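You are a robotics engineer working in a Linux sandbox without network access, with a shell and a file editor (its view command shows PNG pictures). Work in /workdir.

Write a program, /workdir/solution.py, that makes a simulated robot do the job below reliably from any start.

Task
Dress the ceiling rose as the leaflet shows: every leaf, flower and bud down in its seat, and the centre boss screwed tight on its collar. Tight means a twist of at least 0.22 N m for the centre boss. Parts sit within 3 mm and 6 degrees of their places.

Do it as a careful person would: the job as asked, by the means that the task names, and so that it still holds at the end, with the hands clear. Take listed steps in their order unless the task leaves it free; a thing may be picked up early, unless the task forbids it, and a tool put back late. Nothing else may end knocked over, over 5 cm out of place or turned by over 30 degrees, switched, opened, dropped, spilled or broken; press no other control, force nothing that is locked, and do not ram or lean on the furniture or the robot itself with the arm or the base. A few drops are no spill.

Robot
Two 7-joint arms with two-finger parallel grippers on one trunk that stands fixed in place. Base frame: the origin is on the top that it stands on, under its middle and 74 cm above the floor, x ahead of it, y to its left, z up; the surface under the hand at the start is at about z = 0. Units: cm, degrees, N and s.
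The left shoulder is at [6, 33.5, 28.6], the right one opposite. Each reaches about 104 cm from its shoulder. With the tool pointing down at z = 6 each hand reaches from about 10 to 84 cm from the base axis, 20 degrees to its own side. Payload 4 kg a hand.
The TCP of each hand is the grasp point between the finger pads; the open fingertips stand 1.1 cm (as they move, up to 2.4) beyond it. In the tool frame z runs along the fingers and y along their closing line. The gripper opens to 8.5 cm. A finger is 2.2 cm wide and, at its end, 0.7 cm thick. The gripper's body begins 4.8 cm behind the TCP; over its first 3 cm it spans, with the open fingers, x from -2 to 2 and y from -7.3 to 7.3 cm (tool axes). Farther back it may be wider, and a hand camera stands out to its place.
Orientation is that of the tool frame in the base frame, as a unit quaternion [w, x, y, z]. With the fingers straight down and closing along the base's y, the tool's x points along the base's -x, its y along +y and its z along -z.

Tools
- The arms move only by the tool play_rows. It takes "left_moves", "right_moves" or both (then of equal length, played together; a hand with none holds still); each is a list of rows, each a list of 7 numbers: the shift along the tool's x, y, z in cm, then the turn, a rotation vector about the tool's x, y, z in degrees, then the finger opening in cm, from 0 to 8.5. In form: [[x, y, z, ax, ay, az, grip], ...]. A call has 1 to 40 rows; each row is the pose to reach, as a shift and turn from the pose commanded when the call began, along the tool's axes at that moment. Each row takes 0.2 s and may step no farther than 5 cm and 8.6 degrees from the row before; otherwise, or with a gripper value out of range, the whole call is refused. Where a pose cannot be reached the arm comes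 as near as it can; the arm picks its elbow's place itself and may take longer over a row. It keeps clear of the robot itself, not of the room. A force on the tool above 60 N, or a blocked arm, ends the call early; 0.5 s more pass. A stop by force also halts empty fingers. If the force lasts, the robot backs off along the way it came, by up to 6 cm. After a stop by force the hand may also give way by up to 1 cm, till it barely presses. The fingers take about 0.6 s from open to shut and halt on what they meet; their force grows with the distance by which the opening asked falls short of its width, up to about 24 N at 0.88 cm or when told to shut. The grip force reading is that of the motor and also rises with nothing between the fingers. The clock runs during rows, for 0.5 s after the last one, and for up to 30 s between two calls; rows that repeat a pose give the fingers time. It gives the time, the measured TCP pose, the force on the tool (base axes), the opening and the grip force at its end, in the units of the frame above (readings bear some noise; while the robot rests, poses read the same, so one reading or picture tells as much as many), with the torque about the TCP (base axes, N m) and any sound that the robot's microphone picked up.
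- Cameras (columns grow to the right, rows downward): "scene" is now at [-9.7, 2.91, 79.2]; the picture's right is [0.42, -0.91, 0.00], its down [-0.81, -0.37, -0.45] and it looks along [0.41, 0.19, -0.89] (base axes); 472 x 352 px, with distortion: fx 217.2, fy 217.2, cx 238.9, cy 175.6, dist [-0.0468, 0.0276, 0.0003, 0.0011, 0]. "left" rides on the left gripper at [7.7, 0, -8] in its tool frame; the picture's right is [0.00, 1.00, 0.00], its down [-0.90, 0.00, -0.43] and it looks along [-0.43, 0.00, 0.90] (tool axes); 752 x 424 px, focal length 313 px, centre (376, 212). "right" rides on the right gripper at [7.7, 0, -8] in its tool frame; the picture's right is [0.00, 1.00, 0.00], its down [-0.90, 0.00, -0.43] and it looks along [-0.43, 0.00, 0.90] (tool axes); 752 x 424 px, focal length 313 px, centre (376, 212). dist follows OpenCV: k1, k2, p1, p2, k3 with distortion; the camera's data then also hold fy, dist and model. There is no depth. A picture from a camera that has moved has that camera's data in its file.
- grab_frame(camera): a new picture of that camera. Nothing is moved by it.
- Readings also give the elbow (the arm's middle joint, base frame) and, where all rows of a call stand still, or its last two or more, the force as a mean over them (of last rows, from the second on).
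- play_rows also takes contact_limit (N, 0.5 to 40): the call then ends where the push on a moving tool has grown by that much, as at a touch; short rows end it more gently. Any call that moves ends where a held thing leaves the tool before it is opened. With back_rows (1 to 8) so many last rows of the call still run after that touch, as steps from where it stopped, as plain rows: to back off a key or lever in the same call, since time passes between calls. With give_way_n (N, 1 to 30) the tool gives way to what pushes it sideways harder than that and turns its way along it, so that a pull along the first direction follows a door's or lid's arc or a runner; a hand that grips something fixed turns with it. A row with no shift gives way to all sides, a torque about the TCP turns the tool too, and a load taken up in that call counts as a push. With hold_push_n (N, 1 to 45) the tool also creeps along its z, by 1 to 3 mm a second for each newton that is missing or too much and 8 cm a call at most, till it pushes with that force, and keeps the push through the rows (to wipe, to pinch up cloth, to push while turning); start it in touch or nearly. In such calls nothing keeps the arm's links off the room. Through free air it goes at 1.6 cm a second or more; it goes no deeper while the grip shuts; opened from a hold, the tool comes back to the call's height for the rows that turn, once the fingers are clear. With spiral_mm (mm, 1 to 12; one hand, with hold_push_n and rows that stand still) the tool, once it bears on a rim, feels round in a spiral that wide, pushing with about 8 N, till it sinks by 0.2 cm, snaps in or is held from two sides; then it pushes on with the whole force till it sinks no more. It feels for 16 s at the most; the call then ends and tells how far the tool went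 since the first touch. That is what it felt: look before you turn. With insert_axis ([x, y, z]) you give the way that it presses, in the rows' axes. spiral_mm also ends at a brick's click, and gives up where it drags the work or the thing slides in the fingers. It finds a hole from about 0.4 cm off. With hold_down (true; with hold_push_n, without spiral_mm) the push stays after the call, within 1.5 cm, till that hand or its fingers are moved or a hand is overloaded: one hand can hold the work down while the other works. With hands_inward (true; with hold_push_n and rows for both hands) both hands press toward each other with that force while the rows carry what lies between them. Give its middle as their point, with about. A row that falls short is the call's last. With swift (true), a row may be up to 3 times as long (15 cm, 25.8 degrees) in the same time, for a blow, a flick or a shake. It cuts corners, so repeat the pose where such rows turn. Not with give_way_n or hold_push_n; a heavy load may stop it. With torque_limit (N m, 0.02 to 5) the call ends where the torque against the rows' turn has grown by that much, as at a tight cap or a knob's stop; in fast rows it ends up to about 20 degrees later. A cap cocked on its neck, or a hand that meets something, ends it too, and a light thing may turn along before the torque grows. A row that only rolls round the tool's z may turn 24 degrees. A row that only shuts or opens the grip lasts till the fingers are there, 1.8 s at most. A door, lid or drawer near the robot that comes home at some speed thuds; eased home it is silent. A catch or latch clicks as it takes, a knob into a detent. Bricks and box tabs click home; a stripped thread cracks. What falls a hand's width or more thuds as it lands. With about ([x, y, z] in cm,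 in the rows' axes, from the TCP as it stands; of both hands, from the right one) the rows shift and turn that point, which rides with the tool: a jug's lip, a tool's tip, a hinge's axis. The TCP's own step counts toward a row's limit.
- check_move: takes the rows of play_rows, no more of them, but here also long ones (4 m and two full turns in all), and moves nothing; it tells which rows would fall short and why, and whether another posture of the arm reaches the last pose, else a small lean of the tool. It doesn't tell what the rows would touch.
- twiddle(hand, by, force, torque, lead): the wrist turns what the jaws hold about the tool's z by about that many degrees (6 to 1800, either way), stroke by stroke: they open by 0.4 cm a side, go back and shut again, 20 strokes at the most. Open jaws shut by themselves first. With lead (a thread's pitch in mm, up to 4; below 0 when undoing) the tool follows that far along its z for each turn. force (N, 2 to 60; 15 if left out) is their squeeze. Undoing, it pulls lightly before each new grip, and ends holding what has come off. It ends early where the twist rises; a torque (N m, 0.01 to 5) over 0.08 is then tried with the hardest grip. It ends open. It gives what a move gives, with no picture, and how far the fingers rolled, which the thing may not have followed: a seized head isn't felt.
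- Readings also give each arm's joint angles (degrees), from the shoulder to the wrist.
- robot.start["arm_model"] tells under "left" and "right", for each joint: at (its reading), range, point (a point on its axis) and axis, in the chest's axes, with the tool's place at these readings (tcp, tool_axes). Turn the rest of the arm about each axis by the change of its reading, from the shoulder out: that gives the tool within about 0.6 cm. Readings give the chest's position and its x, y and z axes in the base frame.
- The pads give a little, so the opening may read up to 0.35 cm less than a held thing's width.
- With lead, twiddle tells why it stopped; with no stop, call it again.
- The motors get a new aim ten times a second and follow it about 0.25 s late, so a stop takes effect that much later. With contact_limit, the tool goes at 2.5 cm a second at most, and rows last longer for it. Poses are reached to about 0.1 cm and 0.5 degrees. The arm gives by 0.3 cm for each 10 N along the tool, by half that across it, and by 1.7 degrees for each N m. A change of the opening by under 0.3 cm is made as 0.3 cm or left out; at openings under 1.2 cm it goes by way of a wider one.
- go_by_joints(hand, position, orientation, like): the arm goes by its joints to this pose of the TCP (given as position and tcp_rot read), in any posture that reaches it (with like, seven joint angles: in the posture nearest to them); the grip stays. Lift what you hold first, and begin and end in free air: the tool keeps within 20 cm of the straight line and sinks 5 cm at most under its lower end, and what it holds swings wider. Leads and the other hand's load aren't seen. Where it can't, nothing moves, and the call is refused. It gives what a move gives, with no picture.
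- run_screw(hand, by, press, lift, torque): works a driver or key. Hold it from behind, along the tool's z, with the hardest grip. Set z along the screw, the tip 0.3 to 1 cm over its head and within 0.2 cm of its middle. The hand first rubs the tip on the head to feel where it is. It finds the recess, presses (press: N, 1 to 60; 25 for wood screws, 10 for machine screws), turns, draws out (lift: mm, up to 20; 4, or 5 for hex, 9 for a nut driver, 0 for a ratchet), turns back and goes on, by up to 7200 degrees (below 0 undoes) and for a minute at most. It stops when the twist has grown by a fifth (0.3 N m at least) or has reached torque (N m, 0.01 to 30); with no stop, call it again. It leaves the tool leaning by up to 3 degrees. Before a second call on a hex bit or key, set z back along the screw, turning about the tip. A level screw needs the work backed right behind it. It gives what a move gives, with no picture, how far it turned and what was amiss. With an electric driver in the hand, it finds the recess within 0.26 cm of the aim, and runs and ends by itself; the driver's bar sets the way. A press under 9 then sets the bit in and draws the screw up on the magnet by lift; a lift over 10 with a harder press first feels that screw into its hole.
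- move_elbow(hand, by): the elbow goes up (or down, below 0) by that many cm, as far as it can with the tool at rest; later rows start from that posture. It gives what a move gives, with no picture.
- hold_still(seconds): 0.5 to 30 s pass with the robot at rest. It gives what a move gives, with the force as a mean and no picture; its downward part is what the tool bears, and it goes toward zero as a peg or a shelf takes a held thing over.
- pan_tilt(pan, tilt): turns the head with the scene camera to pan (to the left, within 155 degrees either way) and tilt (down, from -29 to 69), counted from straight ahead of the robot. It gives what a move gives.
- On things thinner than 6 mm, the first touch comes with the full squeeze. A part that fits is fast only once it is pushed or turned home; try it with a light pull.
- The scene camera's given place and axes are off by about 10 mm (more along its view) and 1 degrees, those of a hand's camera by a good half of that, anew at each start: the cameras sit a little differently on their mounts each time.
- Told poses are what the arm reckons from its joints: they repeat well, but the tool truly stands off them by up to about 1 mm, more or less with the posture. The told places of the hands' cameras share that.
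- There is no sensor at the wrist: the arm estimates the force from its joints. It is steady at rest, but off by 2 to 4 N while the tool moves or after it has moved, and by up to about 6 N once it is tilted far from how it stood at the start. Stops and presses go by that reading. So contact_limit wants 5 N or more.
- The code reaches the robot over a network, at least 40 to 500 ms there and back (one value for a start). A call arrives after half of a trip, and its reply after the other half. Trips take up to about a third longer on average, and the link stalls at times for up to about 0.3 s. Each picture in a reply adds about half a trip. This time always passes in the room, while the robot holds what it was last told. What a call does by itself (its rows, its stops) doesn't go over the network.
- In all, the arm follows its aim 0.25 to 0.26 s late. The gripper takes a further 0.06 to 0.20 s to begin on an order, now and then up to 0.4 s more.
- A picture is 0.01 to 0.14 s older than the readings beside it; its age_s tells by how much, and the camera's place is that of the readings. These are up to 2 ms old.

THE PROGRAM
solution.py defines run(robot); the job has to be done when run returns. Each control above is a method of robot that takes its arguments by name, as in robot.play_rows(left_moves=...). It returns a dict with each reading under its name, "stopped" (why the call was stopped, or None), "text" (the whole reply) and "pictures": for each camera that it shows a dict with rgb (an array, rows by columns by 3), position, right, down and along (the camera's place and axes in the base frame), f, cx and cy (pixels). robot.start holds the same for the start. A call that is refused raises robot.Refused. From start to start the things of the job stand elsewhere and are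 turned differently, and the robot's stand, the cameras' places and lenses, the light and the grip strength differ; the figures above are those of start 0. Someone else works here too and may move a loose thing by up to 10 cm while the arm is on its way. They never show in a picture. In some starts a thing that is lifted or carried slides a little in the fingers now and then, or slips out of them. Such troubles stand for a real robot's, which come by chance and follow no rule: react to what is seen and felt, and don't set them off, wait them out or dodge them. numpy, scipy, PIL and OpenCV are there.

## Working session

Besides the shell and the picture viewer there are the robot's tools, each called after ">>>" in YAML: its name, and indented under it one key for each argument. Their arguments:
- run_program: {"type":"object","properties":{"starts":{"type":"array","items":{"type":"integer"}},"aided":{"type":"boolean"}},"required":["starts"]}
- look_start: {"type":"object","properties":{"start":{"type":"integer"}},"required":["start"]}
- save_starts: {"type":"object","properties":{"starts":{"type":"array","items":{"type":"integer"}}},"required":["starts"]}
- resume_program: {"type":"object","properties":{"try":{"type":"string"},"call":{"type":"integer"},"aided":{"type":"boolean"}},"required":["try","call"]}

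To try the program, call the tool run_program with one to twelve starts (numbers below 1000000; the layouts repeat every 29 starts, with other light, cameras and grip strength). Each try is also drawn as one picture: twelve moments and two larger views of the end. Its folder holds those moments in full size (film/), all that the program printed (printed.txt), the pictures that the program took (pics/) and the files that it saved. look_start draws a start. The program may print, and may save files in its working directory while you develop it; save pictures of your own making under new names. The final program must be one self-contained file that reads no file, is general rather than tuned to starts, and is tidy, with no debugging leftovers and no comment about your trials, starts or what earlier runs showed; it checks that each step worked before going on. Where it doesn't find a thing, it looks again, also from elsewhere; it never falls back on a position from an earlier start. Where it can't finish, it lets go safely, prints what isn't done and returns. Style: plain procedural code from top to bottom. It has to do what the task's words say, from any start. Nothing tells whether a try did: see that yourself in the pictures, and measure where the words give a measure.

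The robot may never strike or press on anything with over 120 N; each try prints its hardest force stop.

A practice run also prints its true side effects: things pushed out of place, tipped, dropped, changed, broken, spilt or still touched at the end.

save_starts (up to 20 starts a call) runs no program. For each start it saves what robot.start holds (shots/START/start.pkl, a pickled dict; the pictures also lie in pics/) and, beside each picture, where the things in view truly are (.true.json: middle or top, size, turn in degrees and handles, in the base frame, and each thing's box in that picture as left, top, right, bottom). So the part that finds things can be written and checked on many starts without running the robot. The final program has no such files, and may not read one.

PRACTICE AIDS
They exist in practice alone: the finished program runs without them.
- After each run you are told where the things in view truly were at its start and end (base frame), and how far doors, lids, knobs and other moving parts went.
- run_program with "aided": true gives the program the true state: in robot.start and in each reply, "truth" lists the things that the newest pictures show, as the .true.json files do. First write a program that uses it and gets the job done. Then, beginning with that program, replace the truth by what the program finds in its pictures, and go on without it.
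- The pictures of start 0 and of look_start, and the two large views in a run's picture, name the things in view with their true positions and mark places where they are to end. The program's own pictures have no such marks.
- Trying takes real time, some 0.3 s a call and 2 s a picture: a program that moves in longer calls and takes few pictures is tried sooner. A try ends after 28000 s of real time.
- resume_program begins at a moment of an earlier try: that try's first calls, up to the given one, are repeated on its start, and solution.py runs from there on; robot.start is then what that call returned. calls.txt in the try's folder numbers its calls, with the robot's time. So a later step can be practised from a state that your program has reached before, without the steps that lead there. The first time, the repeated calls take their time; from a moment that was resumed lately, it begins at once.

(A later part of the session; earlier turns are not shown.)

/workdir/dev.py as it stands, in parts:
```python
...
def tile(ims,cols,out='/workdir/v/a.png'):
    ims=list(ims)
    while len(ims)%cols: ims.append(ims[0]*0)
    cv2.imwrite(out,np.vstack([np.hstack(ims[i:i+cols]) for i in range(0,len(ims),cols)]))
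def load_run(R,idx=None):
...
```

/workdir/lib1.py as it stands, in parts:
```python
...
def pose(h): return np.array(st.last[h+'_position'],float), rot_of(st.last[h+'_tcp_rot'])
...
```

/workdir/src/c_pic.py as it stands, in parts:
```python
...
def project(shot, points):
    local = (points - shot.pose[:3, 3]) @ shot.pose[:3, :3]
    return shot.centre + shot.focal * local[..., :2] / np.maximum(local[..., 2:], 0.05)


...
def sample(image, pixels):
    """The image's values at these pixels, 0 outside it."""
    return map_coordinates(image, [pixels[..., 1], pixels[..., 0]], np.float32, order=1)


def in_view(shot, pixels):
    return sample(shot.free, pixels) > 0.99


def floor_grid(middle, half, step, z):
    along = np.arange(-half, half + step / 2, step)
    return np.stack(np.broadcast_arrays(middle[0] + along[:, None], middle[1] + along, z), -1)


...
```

```bash
cd /workdir; cat >> dev.py <<'E'
RUNS=['012_start15','012_start19','013_start0','013_start7','013_start20','013_start23','013_start26']
def survey_shots(R): return [s for s in load_run('runs/'+R) if s.hand!='scene' and not s.cal and s.pose[2,3]>38]
def truth_of(shots):
    T={}
    for s in shots:
        for t in s.truth or []: T[tuple(t['centre'])]=t
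    return list(T.values())
E
cat > t4.py <<'E'
from dev import *
ims=[]
for R in RUNS:
    S=survey_shots(R); T=truth_of(S); c=S[0].rose[:2,3]
    G=floor_grid(c,60,0.25,0)[80:-60]; st=[]
    out={}
    for s in S:
        px=project(s,G); g=sample(s.grey,px); v=in_view(s,px)&(np.linalg.norm(G[...,:2]-s.pose[:2,3],axis=2)<45)
        tab=np.percentile(g[v],35); st.append(np.where(v,g/tab,np.nan))
        ti=sample(s.tint,px); rr=np.linalg.norm(G[...,:2]-c,axis=2)
        out.setdefault('tab',[]).append(tab); out.setdefault('tint_'+s.hand,[]).append(np.median(ti[v&(g<tab*1.2)]))
        if (v&(rr<12)).sum()>3000: out.setdefault('ochre_'+s.hand,[]).append(np.median(ti[v&(rr<12)])); out.setdefault('ochre95',[]).append(np.percentile(ti[v&(rr<12)],95))
        for t in T:
            q=project(s,np.array(t['centre']))
            if in_view(s,q[None])[0] and np.hypot(*(np.array(t['centre'][:2])-s.pose[:2,3]))<40:
                out.setdefault(t['name'][8:],[]).append(sample(s.grey,q[None])[0]/tab); out.setdefault('ptint_'+s.hand,[]).append(sample(s.tint,q[None])[0])
    import warnings; warnings.simplefilter('ignore')
    lo=np.nan_to_num(np.nanmin(st,0)); 
    print(R,{k:(np.percentile(v,[10,50]).round(2) if k in('bud','flower','leaf') else round(float(np.median(v)),2)) for k,v in out.items()})
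    ims.append(np.clip(lo*55,0,255).astype('u1')[::-1,::-1])
tile(ims,4)
E
export OMP_NUM_THREADS=1; python3 t4.py
```

```text
012_start15 {'tab': 52.49, 'tint_left': 0.98, 'ochre_left': 0.45, 'ochre95': 0.63, 'leaf': array([3.15, 3.68]), 'ptint_left': 0.91, 'bud': array([2.06, 2.94]), 'flower': array([2.32, 2.95]), 'tint_right': 0.99, 'ochre_right': 0.44, 'ptint_right': 0.92}
012_start19 {'tab': 61.18, 'tint_left': 0.9, 'leaf': array([3.38, 3.75]), 'ptint_left': 0.9, 'flower': array([2.2 , 2.72]), 'ochre_left': 0.41, 'ochre95': 0.54, 'tint_right': 0.8, 'ochre_right': 0.38, 'ptint_right': 0.77, 'bud': array([2.67, 2.95])}
013_start0 {'tab': 55.05, 'tint_left': 1.02, 'ochre_left': 0.46, 'ochre95': 0.63, 'bud': array([2.29, 3.14]), 'ptint_left': 0.95, 'leaf': array([3.6, 3.8]), 'flower': array([2.55, 3.2 ]), 'tint_right': 0.91, 'ochre_right': 0.38, 'ptint_right': 0.86}
013_start7 {'tab': 61.64, 'tint_left': 0.91, 'leaf': array([3.5 , 3.83]), 'ptint_left': 0.87, 'ochre_left': 0.42, 'ochre95': 0.6, 'bud': array([2.61, 3.22]), 'tint_right': 0.9, 'ochre_right': 0.42, 'flower': array([2.19, 2.59]), 'ptint_right': 0.84}
013_start20 {'tab': 44.84, 'tint_left': 0.93, 'leaf': array([3.72, 4.01]), 'ptint_left': 0.88, 'bud': array([2.47, 3.07]), 'ollar': 0.82, 'ochre_left': 0.38, 'ochre95': 0.59, 'tint_right': 0.91, 'ochre_right': 0.42, 'ptint_right': 0.86, 'flower': array([2.48, 2.95])}
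013_start23 {'tab': 56.89, 'tint_left': 0.92, 'ochre_left': 0.45, 'ochre95': 0.6, 'leaf': array([3.45, 3.63]), 'ptint_left': 0.88, 'bud': array([2.76, 3.08]), 'flower': array([2.6 , 3.05]), 'tint_right': 0.87, 'ochre_right': 0.41, 'ptint_right': 0.83}
013_start26 {'tab': 51.38, 'tint_left': 0.97, 'leaf': array([3.4, 3.8]), 'ptint_left': 0.91, 'bud': array([2.2 , 3.25]), 'ochre_left': 0.45, 'ochre95': 0.63, 'flower': array([2.28, 2.82]), 'tint_right': 0.99, 'ochre_right': 0.45, 'ptint_right': 0.92}
```

View /workdir/v/a.png

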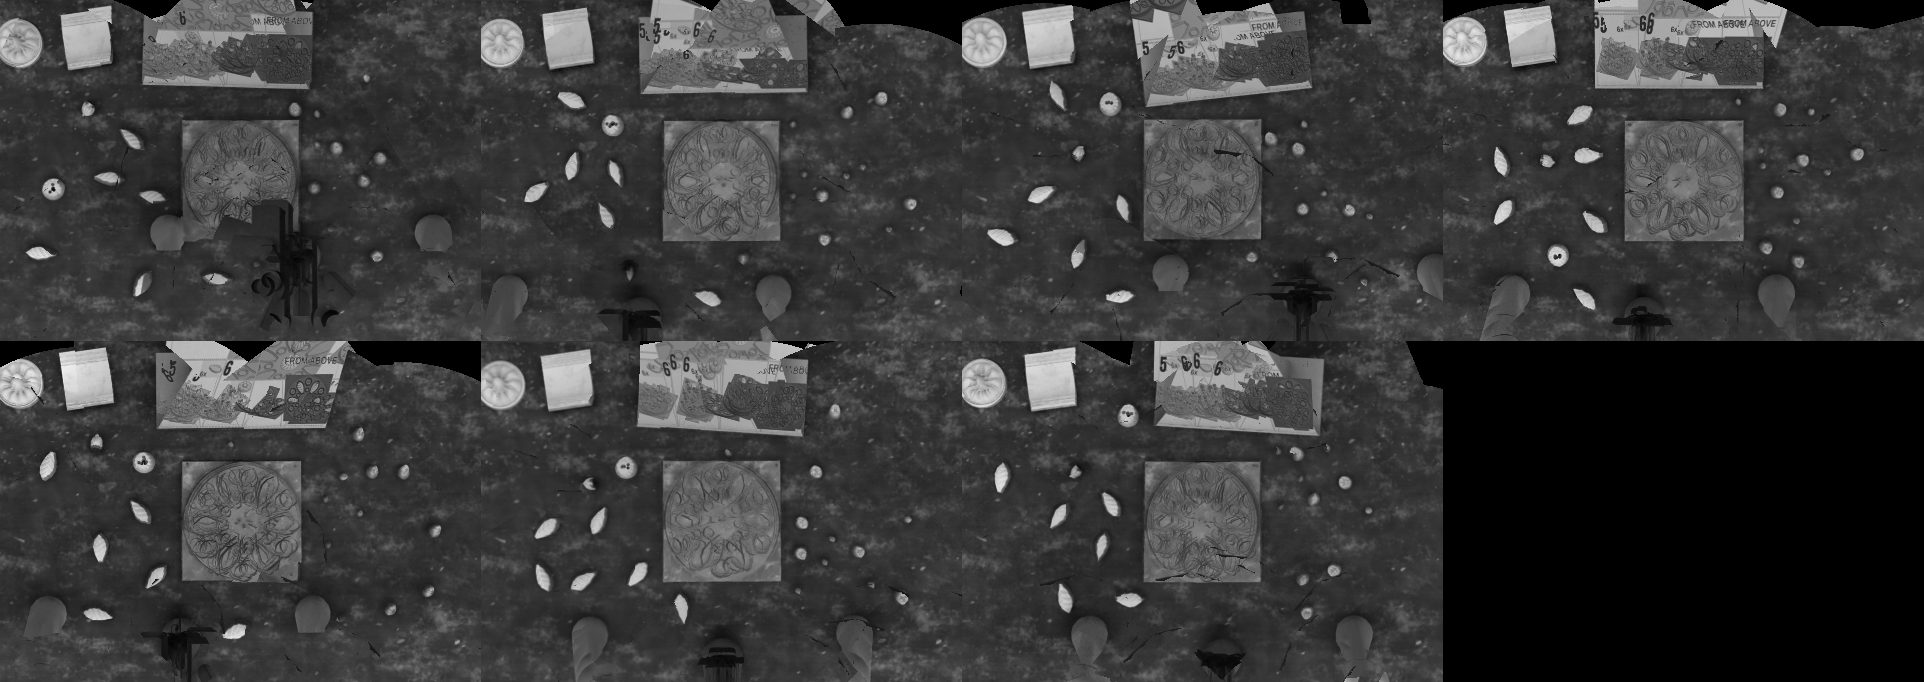

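```bash
cd /workdir; ls; wc -l src/*; cat src/a_head.py src/b_arm.py
```

```text
ba.py
c11.npy
c11i.npy
c11r.npy
collect.py
dev.py
ex1.py
ex2.py
ex3.py
ex4.py
fitm.py
geo.py
hooks.py
lib0.py
lib1.py
lib2.py
lib3.py
mont.py
pics
ribs.py
runs
sh.py
sheet.py
sheet2.py
shots
solution.py
src
start0
t.py
t1.py
t2.py
t3.py
t4.py
tk.py
tr.py
v
   99 src/a_head.py
   94 src/b_arm.py
  188 src/c_pic.py
  118 src/d_move.py
  102 src/e_world.py
  601 total
"""Dress the ceiling rose in the leaflet's order: collar, boss, buds, leaves, flowers.

Lengths are in cm and angles in degrees. A pose is a 4 x 4 matrix in the base frame.
"""
from types import SimpleNamespace

import cv2
import numpy as np
from scipy.ndimage import gaussian_filter1d, map_coordinates
from scipy.optimize import least_squares
from scipy.spatial.transform import Rotation

HANDS = ("left", "right")
SHOULDER = {"left": np.array([6, 33, 28.57]), "right": np.array([6, -33, 28.57])}
JOINT_SIGN = {"left": np.array([-1, 1, 1, 1, 1, 1, 1]), "right": np.array([1, 1, -1, 1, -1, 1, -1])}
JOINT_LIMIT = np.array([170, 120, 170, 145, 168, 113, 166])
UPPER_ARM, FOREARM, WRIST_TO_TCP = 42.08, 31.44, 30.95
OPEN = 8.5
HIGH = 34.0  # a TCP height that clears everything on the table

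ROSE_RADIUS, PLATE_HALF, PLATE_TOP, FLOOR, RIM_TOP, STUD_TOP = 14.0, 15.0, 0.6, 2.6, 3.0, 4.8
SEAT_RING = {"bud": (6.4, 0), "leaf": (9.0, 30), "flower": (11.0, 0)}  # radius, first angle
HEIGHT = {"collar": 1.4}
RIM_HALF_WIDTH = 0.1


class Unfinished(Exception):
    """The job cannot be carried on."""


# ---------------------------------------------------------------- geometry

def shift(x=0.0, y=0.0, z=0.0):
    pose = np.eye(4)
    pose[:3, 3] = x, y, z
    return pose


def turn(x=0.0, y=0.0, z=0.0):
    pose = np.eye(4)
    pose[:3, :3] = Rotation.from_rotvec([x, y, z], degrees=True).as_matrix()
    return pose


def offset(six):
    return shift(*six[:3]) @ turn(*six[3:6])


def six_of(pose):
    return np.r_[pose[:3, 3], Rotation.from_matrix(pose[:3, :3]).as_rotvec(degrees=True)]


def between(a, b):
    """Pose b as seen from pose a."""
    return np.linalg.solve(a, b)


def apply(pose, points):
    return np.asarray(points) @ pose[:3, :3].T + pose[:3, 3]


def wrap(angle):
    return (angle + 180) % 360 - 180


def bearing(vector):
    return np.degrees(np.arctan2(vector[1], vector[0]))


def ring(radius, count):
    angles = np.arange(count) * 2 * np.pi / count
    return radius * np.c_[np.cos(angles), np.sin(angles)]


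def mirrored(half):
    return np.r_[half, np.array(half)[::-1] * [1, -1]]


def level(points, z):
    return np.c_[points, np.broadcast_to(z, len(points))]


def apart(a, b):
    """Distance of two poses along the table."""
    return np.hypot(*(a[:2, 3] - b[:2, 3]))


def lean(pose):
    """Angle between a pose's z axis and straight up."""
    return np.degrees(np.arccos(np.clip(pose[2, 2], -1, 1)))


def tool_down(yaw, pitch=0.0):
    """Fingers down and the camera looking toward yaw; a positive pitch swings the fingers that way."""
    return turn(z=yaw) @ turn(y=180 - pitch)


RIM = {"bud": ring(1.235, 10), "flower": ring(2.02, 12),
       "leaf": mirrored([(-4.06, 0.69), (-1.69, 1.77), (0.53, 2.28), (2.3, 1.84), (4.04, 0.39)])}


# ---------------------------------------------------------------- the arms' shape and reach

def forward(hand, joints):
    """The tool's pose and the elbow's place at these joint angles."""
    q = joints
    upper = shift(*SHOULDER[hand]) @ turn(z=q[0]) @ turn(y=q[1]) @ turn(z=q[2]) @ shift(z=UPPER_ARM)
    wrist = upper @ turn(y=q[3]) @ shift(z=FOREARM) @ turn(z=q[4]) @ turn(y=q[5]) @ turn(z=q[6] + 180)
    return wrist @ shift(z=WRIST_TO_TCP), upper[:3, 3]


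def wrist_from_shoulder(hand, pose):
    return pose[:3, 3] - WRIST_TO_TCP * pose[:3, 2] - SHOULDER[hand]


def in_reach(hand, pose):
    wrist = wrist_from_shoulder(hand, pose)
    return 25.3 < np.linalg.norm(wrist) < 72.6 and np.hypot(*wrist[:2]) > 12


def posture(hand, pose, like=np.zeros(7)):
    """Joint angles that reach the pose with the elbow straight up, or None."""
    if not in_reach(hand, pose):
        return None
    wrist = wrist_from_shoulder(hand, pose)
    span = np.linalg.norm(wrist)
    bend = np.degrees(np.arccos((span**2 - UPPER_ARM**2 - FOREARM**2) / (2 * UPPER_ARM * FOREARM)))
    rise = np.degrees(np.arccos((span**2 + UPPER_ARM**2 - FOREARM**2) / (2 * UPPER_ARM * span)))
    arm = [bearing(wrist), np.degrees(np.arccos(wrist[2] / span)) - rise, 0, bend]
    rest = between(turn(z=arm[0]) @ turn(y=arm[1] + bend), pose)
    roll, fold, spin = bearing(rest[:, 2]), lean(rest), bearing([rest[2, 0], -rest[2, 1]])
    options = [np.r_[arm, roll, fold, spin], np.r_[arm, wrap(roll + 180), -fold, wrap(spin + 180)]]
    options = [q for q in options if (np.abs(q) < JOINT_LIMIT).all()]
    return min(options, key=lambda q: abs(q[4] - like[4]), default=None)


def fingertip(width):
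    """How far the fingertips stand beyond the TCP at this opening."""
    return 5.7 * np.sqrt(1 - (width / 11.4 - 0.091) ** 2) - 3.23


def finger_balls(width):
    """Balls (x, y, z, radius) in the tool's frame that fill the two fingers."""
    tip, inner = fingertip(width), width / 2
    one = [(x, inner + 0.35, tip - 0.35, 0.35) for x in (-0.75, 0, 0.75)]
    one += [(x, inner + 0.65, tip - back, 0.65) for x in (-0.45, 0.45) for back in (1.35, 2.2, 3.1)]
    one += [(0, inner + 1.2, tip - 4.2, 1.3), (0, inner + 1.9, tip - 5.6, 1.8), (0, 5.2, -6.3, 2.1)]
    return np.r_[one, np.array(one) * [1, -1, 1, 1]]


def hand_balls(width):
    """The same for fingers, palm, cameras and wrist."""
    body = [(0, 2, -6.9, 2.1), (0, -2, -6.9, 2.1), (0, 0, -12, 3.9), (-3.9, 0, -10, 2), (4.6, 0, -10.5, 2),
            (8.2, 0, -9.8, 2.3), (5.9, 2.7, -15.5, 2.5), (5.9, -2.7, -15.5, 2.5)]
    return np.r_[finger_balls(width), body, [(0, 0, -back, 4.8) for back in (17, 22, 27, 32)]]


def balls_at(pose, balls):
    return np.c_[apply(pose, balls[:, :3]), balls[:, 3]]


def arm_balls(hand, pose, joints, balls):
    """The hand's balls at this pose together with those of the forearm."""
    wrist, elbow = apply(pose, [0, 0, -WRIST_TO_TCP]), forward(hand, joints)[1]
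    return np.r_[balls_at(pose, balls), [[*(wrist + (elbow - wrist) * t), 4.8] for t in (0.25, 0.5, 0.75)]]


def spacing(balls, posts):
    """How far each ball is beside and above each post (x, y, radius, top)."""
    beside = np.hypot(balls[:, None, 0] - posts[:, 0], balls[:, None, 1] - posts[:, 1])
    return beside - balls[:, 3:] - posts[:, 2], balls[:, 2:3] - balls[:, 3:] - posts[:, 3]


def clearance(balls, posts):
    return np.maximum(*spacing(balls, posts)).min()


def lift_needed(balls, posts, margin):
    beside, above = spacing(balls, posts)
    return max(0.0, margin - np.where(beside < margin, above, np.inf).min(), margin - (balls[:, 2] - balls[:, 3]).min())


def park_pose(hand):
    side = np.sign(SHOULDER[hand][1])
    return shift(*SHOULDER[hand][:2], HIGH + 3) @ turn(z=75 * side) @ shift(32) @ tool_down(180)


def robot_posts(hand):
    """The mast, this arm's own base and the other arm where it is parked."""
    other = HANDS[hand == "left"]
    mast = [(0, 0, 5.2, 5), (5, 0, 3.2, 11), (0, 0, 3.5, 85), (-5, 0, 3.5, 85), (-10, 0, 4, 85)]
    parked = np.linspace(SHOULDER[other][:2], park_pose(other)[:2, 3], 5)
    return np.r_[mast, [(*SHOULDER[hand][:2], 5.5, 36)], [(x, y, 6.5, 75) for x, y in parked]]
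```

```bash
cd /workdir; cat src/c_pic.py src/d_move.py
```

```text
# ---------------------------------------------------------------- pictures

def make_shot(picture, mount, hand_in_view):
    """A picture with its camera's corrected pose, and the pixels that the hand's balls leave free."""
    rgb, focal, centre = picture["rgb"], picture["f"], np.array([picture["cx"], picture["cy"]])
    if "dist" in picture:
        lens = np.array([[focal, 0, centre[0]], [0, picture["fy"], centre[1]], [0, 0, 1]])
        rgb = cv2.undistort(np.ascontiguousarray(rgb), lens, np.array(picture["dist"], float))
    told = shift(*picture["position"])
    told[:3, :3] = Rotation.from_matrix(np.c_[picture["right"], picture["down"], picture["along"]]).as_matrix()
    red, green, blue = cv2.split(cv2.GaussianBlur(rgb.astype(np.float32), (0, 0), 0.6) + 3)
    tint = cv2.GaussianBlur(blue, (0, 0), 0.8) / cv2.GaussianBlur(red, (0, 0), 0.8)
    shot = SimpleNamespace(told=told, pose=told @ mount, focal=focal, centre=centre - 0.5, red=red, tint=tint,
                           grey=(red + green + blue) / 3, free=np.ones(red.shape, np.uint8))
    for *place, radius in hand_in_view:
        depth = apply(np.linalg.inv(shot.pose), place)[2]
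        if depth > 2:
            pixel = project(shot, np.array(place)).round().astype(int)
            cv2.circle(shot.free, pixel.tolist(), int(focal * (1.15 * radius + 0.15) / depth), 0, -1)
    return shot


def project(shot, points):
    local = (points - shot.pose[:3, 3]) @ shot.pose[:3, :3]
    return shot.centre + shot.focal * local[..., :2] / np.maximum(local[..., 2:], 0.05)


def back_project(shot, pixels, z):
    """Where the rays through these pixels meet the level z."""
    rays = level((np.reshape(pixels, (-1, 2)) - shot.centre) / shot.focal, 1) @ shot.pose[:3, :3].T
    return shot.pose[:3, 3] + rays * (z - shot.pose[2, 3]) / np.minimum(rays[:, 2:], -0.02)


def sample(image, pixels):
    """The image's values at these pixels, 0 outside it."""
    return map_coordinates(image, [pixels[..., 1], pixels[..., 0]], np.float32, order=1)


def in_view(shot, pixels):
    return sample(shot.free, pixels) > 0.99


def floor_grid(middle, half, step, z):
    along = np.arange(-half, half + step / 2, step)
    return np.stack(np.broadcast_arrays(middle[0] + along[:, None], middle[1] + along, z), -1)


def peaks(scores):
    """Place of each row's greatest score, to a fraction of a column, and that score (0 at a row's end)."""
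    best = scores.argmax(1)
    inner = np.clip(best, 1, scores.shape[1] - 2)
    before, top, after = (scores[np.arange(len(scores)), inner + k] for k in (-1, 0, 1))
    fraction = (before - after) / np.minimum(2 * (before - 2 * top + after), -1e-9)
    return inner + np.clip(fraction, -0.5, 0.5), np.where(best == inner, top, 0)


def mark_misses(shot, pose, marks):
    """Marks are (points of a model, directions in the picture, pixels): how many pixels each is off."""
    points, normals, pixels = marks
    return ((project(shot, apply(pose, points)) - pixels) * normals).sum(1)


def solve(misses, first, slack, noise):
    """The numbers that leave the least misses, each held to zero within about its slack."""
    slack = np.array(slack, float)

    def residuals(scaled):
        miss = misses((scaled - 1) * slack) / noise
        return np.r_[miss / (1 + (miss / 2) ** 2) ** 0.25, 2 * (scaled - 1)]
    return (least_squares(residuals, first / slack + 1, method="lm", ftol=1e-4, diff_step=1e-4).x - 1) * slack


# ---------------------------------------------------------------- the rose

def seat_poses(kind):
    """The places of one kind of part, in the frame of the rose."""
    if kind in ("collar", "boss"):
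        return [shift(z=FLOOR + (kind == "boss") * HEIGHT["collar"])]
    radius, first = SEAT_RING[kind]
    return [turn(z=first + 60 * k) @ shift(radius, 0, FLOOR) for k in range(6)]


def rim_pieces():
    """Both ends of short straight pieces along the middle of every rim's top, and each piece's seat number."""
    pieces, owners = [], []
    for number, (kind, seat) in enumerate((kind, seat) for kind in RIM for seat in seat_poses(kind)):
        points = apply(seat, level(RIM[kind], RIM_TOP - FLOOR))
        for a, b in zip(points, np.roll(points, -1, 0)):
            cuts = np.linspace(a, b, 2 + int(np.linalg.norm(b - a) / 1.3))
            pieces += zip(cuts[:-1], cuts[1:])
            owners += [number] * (len(cuts) - 1)
    return np.array(pieces), np.array(owners)


def ochre(shot):
    return ((shot.tint < 0.55) & (shot.red > 40) & (shot.free > 0)).astype(np.float32)


def find_disc(shot, middle, half):
    """The middle of the ochre disc, or None."""
    grid = floor_grid(middle, half + 17, 0.5, FLOOR)
    radius = np.linalg.norm(floor_grid((0, 0), 17, 0.5, 0), axis=2)
    inside, around = radius < ROSE_RADIUS, (radius > 15) & (radius < 17)
    kernel = (inside - 2.0 * around) / inside.sum()
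    score = cv2.filter2D(sample(ochre(shot), project(shot, grid)), -1, kernel, borderType=cv2.BORDER_CONSTANT)
    return grid.reshape(-1, 3)[score.argmax(), :2] if score.max() > 0.45 else None


def find_rims(shot, middle):
    """A first pose of the rose, from the dark lines that the rims draw."""
    grid = floor_grid(middle, 17, 0.2, RIM_TOP - 0.2)
    pixels = project(shot, grid)
    light = np.log(sample(shot.red, pixels) + 5)
    usable = cv2.erode(sample(ochre(shot), pixels), np.ones((5, 5)))
    dark = (cv2.GaussianBlur(light, (0, 0), 2.5) - cv2.GaussianBlur(light, (0, 0), 1)) * usable
    found = []
    for yaw in range(-30, 30, 2):
        drawing = np.zeros((141, 141), np.float32)
        cv2.polylines(drawing, (apply(turn(z=yaw), rim_pieces()[0])[..., 1::-1] / 0.2 + 70.5).astype(np.int32), False, 1)
        match = cv2.matchTemplate(dark, cv2.GaussianBlur(drawing, (0, 0), 1), cv2.TM_CCORR)
        _, score, _, (column, row) = cv2.minMaxLoc(match)
        found.append((score, *grid[row + 70, column + 70, :2], yaw))
    _, x, y, yaw = max(found)
    return shift(x, y) @ turn(z=yaw)


def rim_shading(offsets, slant):
    """How the brightness runs across a rim: its top, the wall that faces the camera, the shade at its foot."""
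    wall = slant[:, None] * (RIM_TOP - FLOOR)
    before, behind = offsets - RIM_HALF_WIDTH, -offsets - RIM_HALF_WIDTH
    floor = -0.24 * np.exp(-np.where(offsets > 0, before - wall, behind + wall).clip(0) / 0.3)
    on_wall = -0.2 - 0.28 * before / (wall + 0.05)
    return np.where(np.abs(offsets) < RIM_HALF_WIDTH, 0, np.where((before > 0) & (before < wall), on_wall, floor))


def rim_marks(shot, rose, reach):
    """Where the rims lie in the picture. Over a wide reach all pieces of a seat decide together."""
    step, span, steps = 0.025, 24, round(reach / 0.025)
    pieces, owners = rim_pieces()
    along, middle = pieces[:, 1] - pieces[:, 0], pieces.mean(1)
    across = np.cross(along, [0, 0, 1]) / np.linalg.norm(along, axis=1, keepdims=True)
    sight = between(rose, shot.pose)[:3, 3] - middle
    slant = (sight * across).sum(1) / sight[:, 2]
    across *= np.where(slant < 0, -1, 1)[:, None]
    spots = middle[:, None] + along[:, None] * np.linspace(-0.3, 0.3, 7)[:, None]
    offsets = np.arange(-span - steps, span + steps + 1) * step
    pixels = project(shot, apply(rose, spots[:, :, None] + across[:, None, None] * offsets[:, None]))
    seen = gaussian_filter1d(np.log(sample(shot.red, pixels).mean(1) + 5), 1, order=1, mode="nearest").clip(-0.1, 0.1)
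    fine = rim_shading(np.arange(-5 * span, 5 * span + 1) * step / 5, np.abs(slant))
    wanted = gaussian_filter1d(fine, 10, order=1, mode="nearest")[:, ::5]
    wanted /= np.linalg.norm(wanted, axis=1, keepdims=True)
    scores = np.einsum("pok,pk->po", np.lib.stride_tricks.sliding_window_view(seen, 2 * span + 1, 1), wanted)
    clear = sample(ochre(shot), pixels[:, :, steps + 10:-steps - 10]).mean((1, 2)) > 0.8
    place, strength = peaks(scores)
    if reach > 0.15:
        moves = floor_grid((0, 0), 0.7 * reach, 2 * step, 0).reshape(-1, 3)
        for members in ((owners == number) & clear for number in np.unique(owners)):
            columns = (across[members] @ moves.T / step + steps).round().astype(int)
            votes = np.take_along_axis(scores[members], columns, 1).sum(0)
            place[members], strength[members] = columns[:, votes.argmax()], votes.max() / (members.sum() + 6)
    good = clear & (strength > 0.025)
    ends = project(shot, apply(rose, pieces[good]))
    normals = (ends[:, 1] - ends[:, 0])[:, ::-1] * [1, -1]
    found = middle + across * ((place - steps) * step)[:, None]
    return middle[good], normals / np.linalg.norm(normals, axis=1, keepdims=True), project(shot, apply(rose, found[good]))


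def fit_rose(shot, rose, slack, reaches):
    """The rose's pose as this one picture shows it, and the marks that agree with it."""
    change = np.zeros(6)
    for reach in reaches:
        marks = rim_marks(shot, rose @ offset(change), reach)
        change = solve(lambda six: mark_misses(shot, rose @ offset(six), marks), change, slack, 0.3 + 3 * reach)
    agree = np.abs(mark_misses(shot, rose @ offset(change), marks)) < 1.5
    return rose @ offset(change), tuple(column[agree] for column in marks)


def fit_mount(shots, marks, rose):
    """The camera's true seat on the hand and the rose's pose, from views of the rose all round."""
    def misses(numbers):
        for shot in shots:
            shot.pose = shot.told @ offset(numbers)
        pose = rose @ shift(*numbers[6:8]) @ turn(*numbers[8:])
        return np.concatenate([mark_misses(shot, pose, seen) for shot, seen in zip(shots, marks)])
    numbers = solve(misses, np.zeros(11), np.array([2, 2, 2, 3, 3, 3, 5, 5, 0.1, 0.1, 5]), 1.0)
    return offset(numbers), rose @ shift(*numbers[6:8]) @ turn(z=numbers[10]), np.median(np.abs(misses(numbers)))


# ---------------------------------------------------------------- moving

def call(job, control, **arguments):
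    """Run one of the robot's controls. True if it ran to its end."""
    job.reading = getattr(job.robot, control)(**arguments)
    return not job.reading["stopped"] and not any("out of reach" in key for key in job.reading)


def tool_pose(job, hand):
    w, x, y, z = job.reading[hand + "_tcp_rot"]
    pose = shift(*job.reading[hand + "_position"])
    pose[:3, :3] = Rotation.from_quat([x, y, z, w]).as_matrix()
    return pose


def joint_angles(job, hand):
    return np.array(job.reading[hand + "_joint angles"]) * JOINT_SIGN[hand]


def opening(job, hand):
    return job.reading[hand + "_width"]


def play(job, hand, steps, **options):
    rows = [[*map(float, step), float(job.grip[hand])] for step in steps]
    return call(job, "play_rows", **{hand + "_moves": rows}, **options)


def set_grip(job, hand, width):
    job.grip[hand] = min(width, OPEN)
    play(job, hand, np.zeros((3, 6)))


def slide(job, hand, goal, pace=3.0, **options):
    """Move the tool straight to the goal, pace cm a row. True if it got there unhindered."""
    step = six_of(between(tool_pose(job, hand), goal))
    count = int(min(38, 1 + max(np.linalg.norm(step[:3]) / pace, np.linalg.norm(step[3:]) / 8)))
    return play(job, hand, [step * min(1, row / count) for row in range(1, count + 3)], **options)


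def home_in(job, hand, goal):
    """Slide to the goal and take out what the arm falls short by."""
    for _ in range(4):
        if not slide(job, hand, goal, pace=2.0):
            return False
        if apart(tool_pose(job, hand), goal) < 0.035:
            break
    return True


def route(job, hand, goal, balls, margin):
    """Stops (pose, joints) that lead to the goal, each only as high as the things on the way ask for."""
    start, first = tool_pose(job, hand), joint_angles(job, hand)
    last = posture(hand, goal, first)
    if last is None:
        return None
    posts = obstacles(job, hand)
    legs = int(1 + (np.abs(last - first) / [14, 12, 20, 16, 25, 25, 50]).max())
    misses = [end[:3, 3] - forward(hand, q)[0][:3, 3] for end, q in ((start, first), (goal, last))]
    samples, lifts = [], []
    for t in np.linspace(0, 1, 6 * legs + 1):
        joints = first + (last - first) * t
        pose = shift(*(misses[0] * (1 - t) + misses[1] * t)) @ forward(hand, joints)[0]
        pose[2, 3] = start[2, 3] * (1 - t) + goal[2, 3] * t
        samples.append((pose, joints))
        lifts.append(lift_needed(arm_balls(hand, pose, joints, balls), posts, margin))
    stops = []
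    for index in range(0, len(samples), 6):
        pose, joints = samples[index]
        lift = max(lifts[max(0, index - 6):index + 7])
        raised = [shift(z=lift + more) @ pose for more in (0, 1.5, 3, 6)]
        raised = [up for up in raised if index == 0 or in_reach(hand, up)]
        if not raised or raised[0][2, 3] > HIGH + 12:
            return None
        exact = posture(hand, raised[0], joints)
        stops.append((raised[0], exact if exact is not None and np.abs(exact - joints)[[2, 4, 6]].max() < 15 else joints))
    return stops


def go_by_joints(job, hand, pose, joints):
    x, y, z, w = Rotation.from_matrix(pose[:3, :3]).as_quat().tolist()
    try:
        return call(job, "go_by_joints", hand=hand, position=pose[:3, 3].tolist(), orientation=[w, x, y, z],
                    like=(joints * JOINT_SIGN[hand]).tolist())
    except job.robot.Refused:
        return False


def follow(job, hand, goal, balls, margin):
    stops = route(job, hand, goal, balls, margin)
    if stops is None:
        return False
    if stops[0][0][2, 3] > tool_pose(job, hand)[2, 3] + 0.2 and not slide(job, hand, stops[0][0]):
        return False
    if not all(go_by_joints(job, hand, pose, joints) for pose, joints in stops[1:]):
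        return False
    return stops[-1][0][2, 3] < goal[2, 3] + 0.1 or slide(job, hand, goal)


def park(job, hand):
    if hand not in job.parked:
        if not travel(job, hand, park_pose(hand)):
            raise Unfinished(f"the {hand} arm could not get out of the way")
        job.parked.add(hand)


def travel(job, hand, goal, load=None):
    """Take the tool, with the balls of its load, over everything to the goal. True if it got there."""
    job.parked.discard(hand)
    balls = hand_balls(opening(job, hand))
    if load is not None:
        return follow(job, hand, goal, np.r_[balls, load], 1.0)
    if follow(job, hand, goal, balls, 1.5):
        return True
    halfway = shift(*SHOULDER[hand][:2], HIGH) @ shift(32) @ tool_down(180)
    return follow(job, hand, halfway, balls, 1.5) and follow(job, hand, goal, balls, 1.5)
```

```bash
cd /workdir; cat src/e_world.py; cat hooks.py collect.py dev.py sh.py
```

```text
# ---------------------------------------------------------------- looking round

def obstacles(job, hand, without=None):
    return np.r_[robot_posts(hand), job.fixtures]


def grab(job, hand):
    picture = job.robot.grab_frame(camera=hand)["pictures"][hand]
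    return make_shot(picture, job.mount[hand], balls_at(tool_pose(job, hand), finger_balls(opening(job, hand))))


def use(job, hand):
    park(job, HANDS[hand == "left"])


def locate_rose(job):
    """The rose's middle, roughly, from the head's camera."""
    for pan, tilt in ((0, 62), (35, 60), (-35, 60), (0, 45), (70, 55), (-70, 55)):
        call(job, "pan_tilt", pan=pan, tilt=tilt)
        shot = make_shot(job.robot.grab_frame(camera="scene")["pictures"]["scene"], np.eye(4), [])
        middle = find_disc(shot, (35, 0), 55)
        if middle is not None:
            call(job, "pan_tilt", pan=0, tilt=62)
            return middle
    raise Unfinished("the rose was not found")


def calibrate(job, hand, middle):
    """Find the rose exactly and learn how this hand's camera sits, by circling over the rose."""
    use(job, hand)
    outward = bearing(middle - SHOULDER[hand][:2])
    shots, marks = [], []
    for spin, side, z in ((0, 0, HIGH), (0, 0, 18), (70, 0, 14), (150, 0, 14), (75, 4, 10), (0, 0, 14),
                          (-70, 0, 14), (-150, 0, 14), (-75, 4, 10)):
        goal = shift(*middle, z) @ tool_down(outward + 180 + spin) @ shift(-side)
        if not travel(job, hand, goal):
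            continue
        shot = grab(job, hand)
        disc = find_disc(shot, middle, 8)
        if disc is None:
            continue
        if not shots:
            middle = disc
        rose, seen = fit_rose(shot, find_rims(shot, disc), (1, 1, 1.5, 2, 2, 3), (1.0, 0.5, 0.25, 0.1, 0.1))
        shots.append(shot)
        marks.append(seen)
    job.mount[hand], job.rose[hand], miss = fit_mount(shots, marks, shift(*rose[:2, 3]) @ turn(z=bearing(rose[:, 0])))
    print(hand, six_of(job.mount[hand]), six_of(job.rose[hand]), miss, [len(m[0]) for m in marks])
    slide(job, hand, shift(z=HIGH - z) @ tool_pose(job, hand))


def survey(job, hand, targets):
    """Pictures from high up until each target on the table has been seen twice, as far as it can be."""
    use(job, hand)
    posts, middle = obstacles(job, hand), job.rose[hand][:2, 3]
    tall = posts[posts[:, 3] > 8]
    views = []
    for x, y, yaw in job.random.uniform((-30, -48, -180), (12, 48, 180), (400, 3)):
        pose = shift(middle[0] + x, middle[1] + y, HIGH) @ tool_down(yaw, -8)
        joints = posture(hand, pose)
        if joints is not None and clearance(arm_balls(hand, pose, joints, hand_balls(OPEN)), posts) > 4:
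            views.append((pose, joints, sees(job, pose, targets, tall)))
    wanted, shots = np.full(len(targets), 1.0), []
    while views:
        now = joint_angles(job, hand)
        gains = [wanted[seen].sum() * (1 - np.abs(joints - now).max() / 600) for _, joints, seen in views]
        if max(gains) < 0.01 * len(targets):
            break
        pose, _, seen = views.pop(int(np.argmax(gains)))
        if travel(job, hand, pose):
            shots.append(grab(job, hand))
            wanted[seen] = np.where(wanted[seen] == 1, 0.25, 0)
    return shots


def sees(job, tool, targets, tall):
    """Which targets the camera shows well, beyond the fingers and the tall things, from this pose of the tool."""
    camera = tool @ job.camera
    local, sight = apply(np.linalg.inv(camera), targets), camera[:3, 3] - targets
    seen = (np.abs(local[:, 0]) < 1.05 * local[:, 2]) & (np.abs(local[:, 1] + 0.22 * local[:, 2]) < 0.36 * local[:, 2])
    seen &= np.hypot(sight[:, 0], sight[:, 1]) < 0.9 * sight[:, 2]
    for share in (0.1, 0.25, 0.4, 0.55, 0.7):
        seen[seen] = np.maximum(*spacing(level(targets + share * sight, 1)[seen], tall)).min(1, initial=1) > 0
    return seen


def table_targets(job, hand):
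    """Spots on this hand's side of the table where parts may lie."""
    spots = floor_grid((0, 0), 57, 3, 0).reshape(-1, 3)
    spots = spots[(spots[:, 0] > -36) & (spots[:, 0] < 31)] + job.rose[hand][:3, 3]
    return spots[spots[:, 1] * np.sign(SHOULDER[hand][1]) > -6]


def begin(robot):
    start = robot.start
    job = SimpleNamespace(robot=robot, reading=start, grip=dict.fromkeys(HANDS, OPEN), parked=set(), rose={},
                          mount=dict.fromkeys(HANDS, np.eye(4)), fixtures=np.zeros((0, 4)), parts=[],
                          random=np.random.default_rng(0))
    job.camera = between(tool_pose(job, "left"), make_shot(start["pictures"]["left"], np.eye(4), []).told)
    return job


import pickle as _pk
np.set_printoptions(precision=2, suppress=True, linewidth=220)
class _Spy:
    def __init__(s, r): s.r = r; s.start = r.start; s.Refused = r.Refused; s.last = r.start; s.n = 0; s.calls = 0; s.truth = None; s.tag=''
    def __getattr__(s, name):
        def f(**k):
            s.calls += 1
            try: r = getattr(s.r, name)(**k)
            except s.Refused as e:
                print('   REFUSED', s.calls, name, str(e)[:150]); raise
            if 'truth' in r: s.truth = r['truth']
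            if name == 'grab_frame':
                c = k['camera']; p = dict(r['pictures'][c]); p['rgb'] = cv2.imencode('.png', np.ascontiguousarray(p['rgb']))[1].tobytes()
                _pk.dump({'pic': p, 'hand': c, 'truth': r.get('truth'), 'call': s.calls, 'mount': _J[0].mount.get(c) if _J else None, 'rose': _J[0].rose.get(c) if _J else None,
                          'last': {a: b for a, b in s.last.items() if a not in ('pictures', 'truth', 'text', 'arm_model')}}, open(f'p{s.n:03d}.pkl', 'wb')); s.n += 1
            elif 'left_position' in r:
                s.last = r
                odd = {a: b for a, b in r.items() if not a.startswith(('left_', 'right_', 'chest', 'head', 't', 'pictures', 'stopped')) and 'allow' not in a}
                if (r['stopped'] and 'as much as was asked' not in r['stopped']) or odd: print('   NOTE', s.calls, name, r['stopped'], odd)
            return r
        return f
_J = []
_begin = begin
def begin(robot):
    _J.append(_begin(robot)); return _J[-1]
_run = run
def run(robot):
    _J.clear(); _run(_Spy(robot))
def run(robot):
    job = begin(robot)
    for hand in HANDS:
        pose = tool_pose(job, hand)
        slide(job, hand, shift(z=HIGH + 3 - pose[2, 3]) @ pose)
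    for hand in HANDS: park(job, hand)
    middle = locate_rose(job)
    for hand in HANDS:
        calibrate(job, hand, middle)
        n=robot.n; shots = survey(job, hand, table_targets(job, hand)); print('survey',hand,n,robot.n,job.reading['t'],robot.calls)
import pickle,glob,time,sys,os
exec(''.join(open(f).read() for f in sorted(glob.glob('/workdir/src/[a-z]_*.py'))))
np.set_printoptions(precision=3,suppress=True,linewidth=200)
def pose_from(l,h):
    return tool_pose(SimpleNamespace(reading=l),h)
def load_shot(f,mount=np.eye(4)):
    d=pickle.load(open(f,'rb')); h=d.get('hand','left')
    if isinstance(d['pic']['rgb'],bytes): d['pic']['rgb']=cv2.imdecode(np.frombuffer(d['pic']['rgb'],'u1'),1)
    if h=='scene': s=make_shot(d['pic'],np.eye(4),[])
    else:
        T=pose_from(d['last'],h)
        s=make_shot(d['pic'],mount,balls_at(T,finger_balls(d['last'][h+'_width']))); s.tool=T; s.width=d['last'][h+'_width']
    s.rgb=d['pic']['rgb']; s.truth=d.get('truth'); s.hand=h; s.name=f; s.last=d['last']
    return s
def canvas(s,k=2):
    im=np.ascontiguousarray(s.rgb[:,:,::-1]).copy(); im[s.free==0]//=2; im[s.free==0,0]+=50
    return cv2.resize(im,None,fx=k,fy=k,interpolation=cv2.INTER_CUBIC)
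def dots(im,px,col,k=2,r=1):
    for q in px: cv2.circle(im,tuple(int(round(v*16)) for v in np.clip((q+.5)*k-.5,-1e4,1e4)),r*16,col,-1,cv2.LINE_AA,4)
def poly(im,px,col,k=2,closed=True):
    cv2.polylines(im,[np.round(np.clip((px+.5)*k-.5,-1e4,1e4)*16).astype('i4')],closed,col,1,cv2.LINE_AA,4)
def tile(ims,cols,out='/workdir/v/a.png'):
    ims=list(ims)
    while len(ims)%cols: ims.append(ims[0]*0)
    cv2.imwrite(out,np.vstack([np.hstack(ims[i:i+cols]) for i in range(0,len(ims),cols)]))
def load_run(R,idx=None):
    F=sorted(glob.glob(R+'/p[0-9][0-9][0-9].pkl'))
    M={};Ro={}
    for f in F[:60]:
        d=pickle.load(open(f,'rb'))
        if d.get('rose') is not None: M[d['hand']]=d['mount']; Ro[d['hand']]=d['rose']
    out=[]
    for i,f in enumerate(F):
        if idx is not None and i not in idx: continue
        d=pickle.load(open(f,'rb')); s=load_shot(f,M.get(d['hand'],np.eye(4))); s.rose=Ro.get(d['hand']); s.cal=d.get('rose') is None; s.i=i; s.call=d['call']; out.append(s)
    return out
def label(im,t): cv2.putText(im,str(t),(5,20),0,0.6,(0,255,0),2); return im
def plain(s,k=0.6): return label(cv2.resize(np.ascontiguousarray(s.rgb[::-1,::-1,::-1]),(int(752*k),int(424*k)),interpolation=cv2.INTER_AREA),os.path.basename(s.name)[:-4])
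RUNS=['012_start15','012_start19','013_start0','013_start7','013_start20','013_start23','013_start26']
def survey_shots(R): return [s for s in load_run('runs/'+R) if s.hand!='scene' and not s.cal and s.pose[2,3]>38]
def truth_of(shots):
    T={}
    for s in shots:
        for t in s.truth or []: T[tuple(t['centre'])]=t
    return list(T.values())
from dev import *
R=glob.glob('runs/'+sys.argv[1]+'*')[0]; idx=eval('list(np.r_['+sys.argv[2]+'])'); k=float(sys.argv[3]) if len(sys.argv)>3 else 0.6
tile([plain(s,k) for s in load_run(R,idx)],int(1850/752/k))
```

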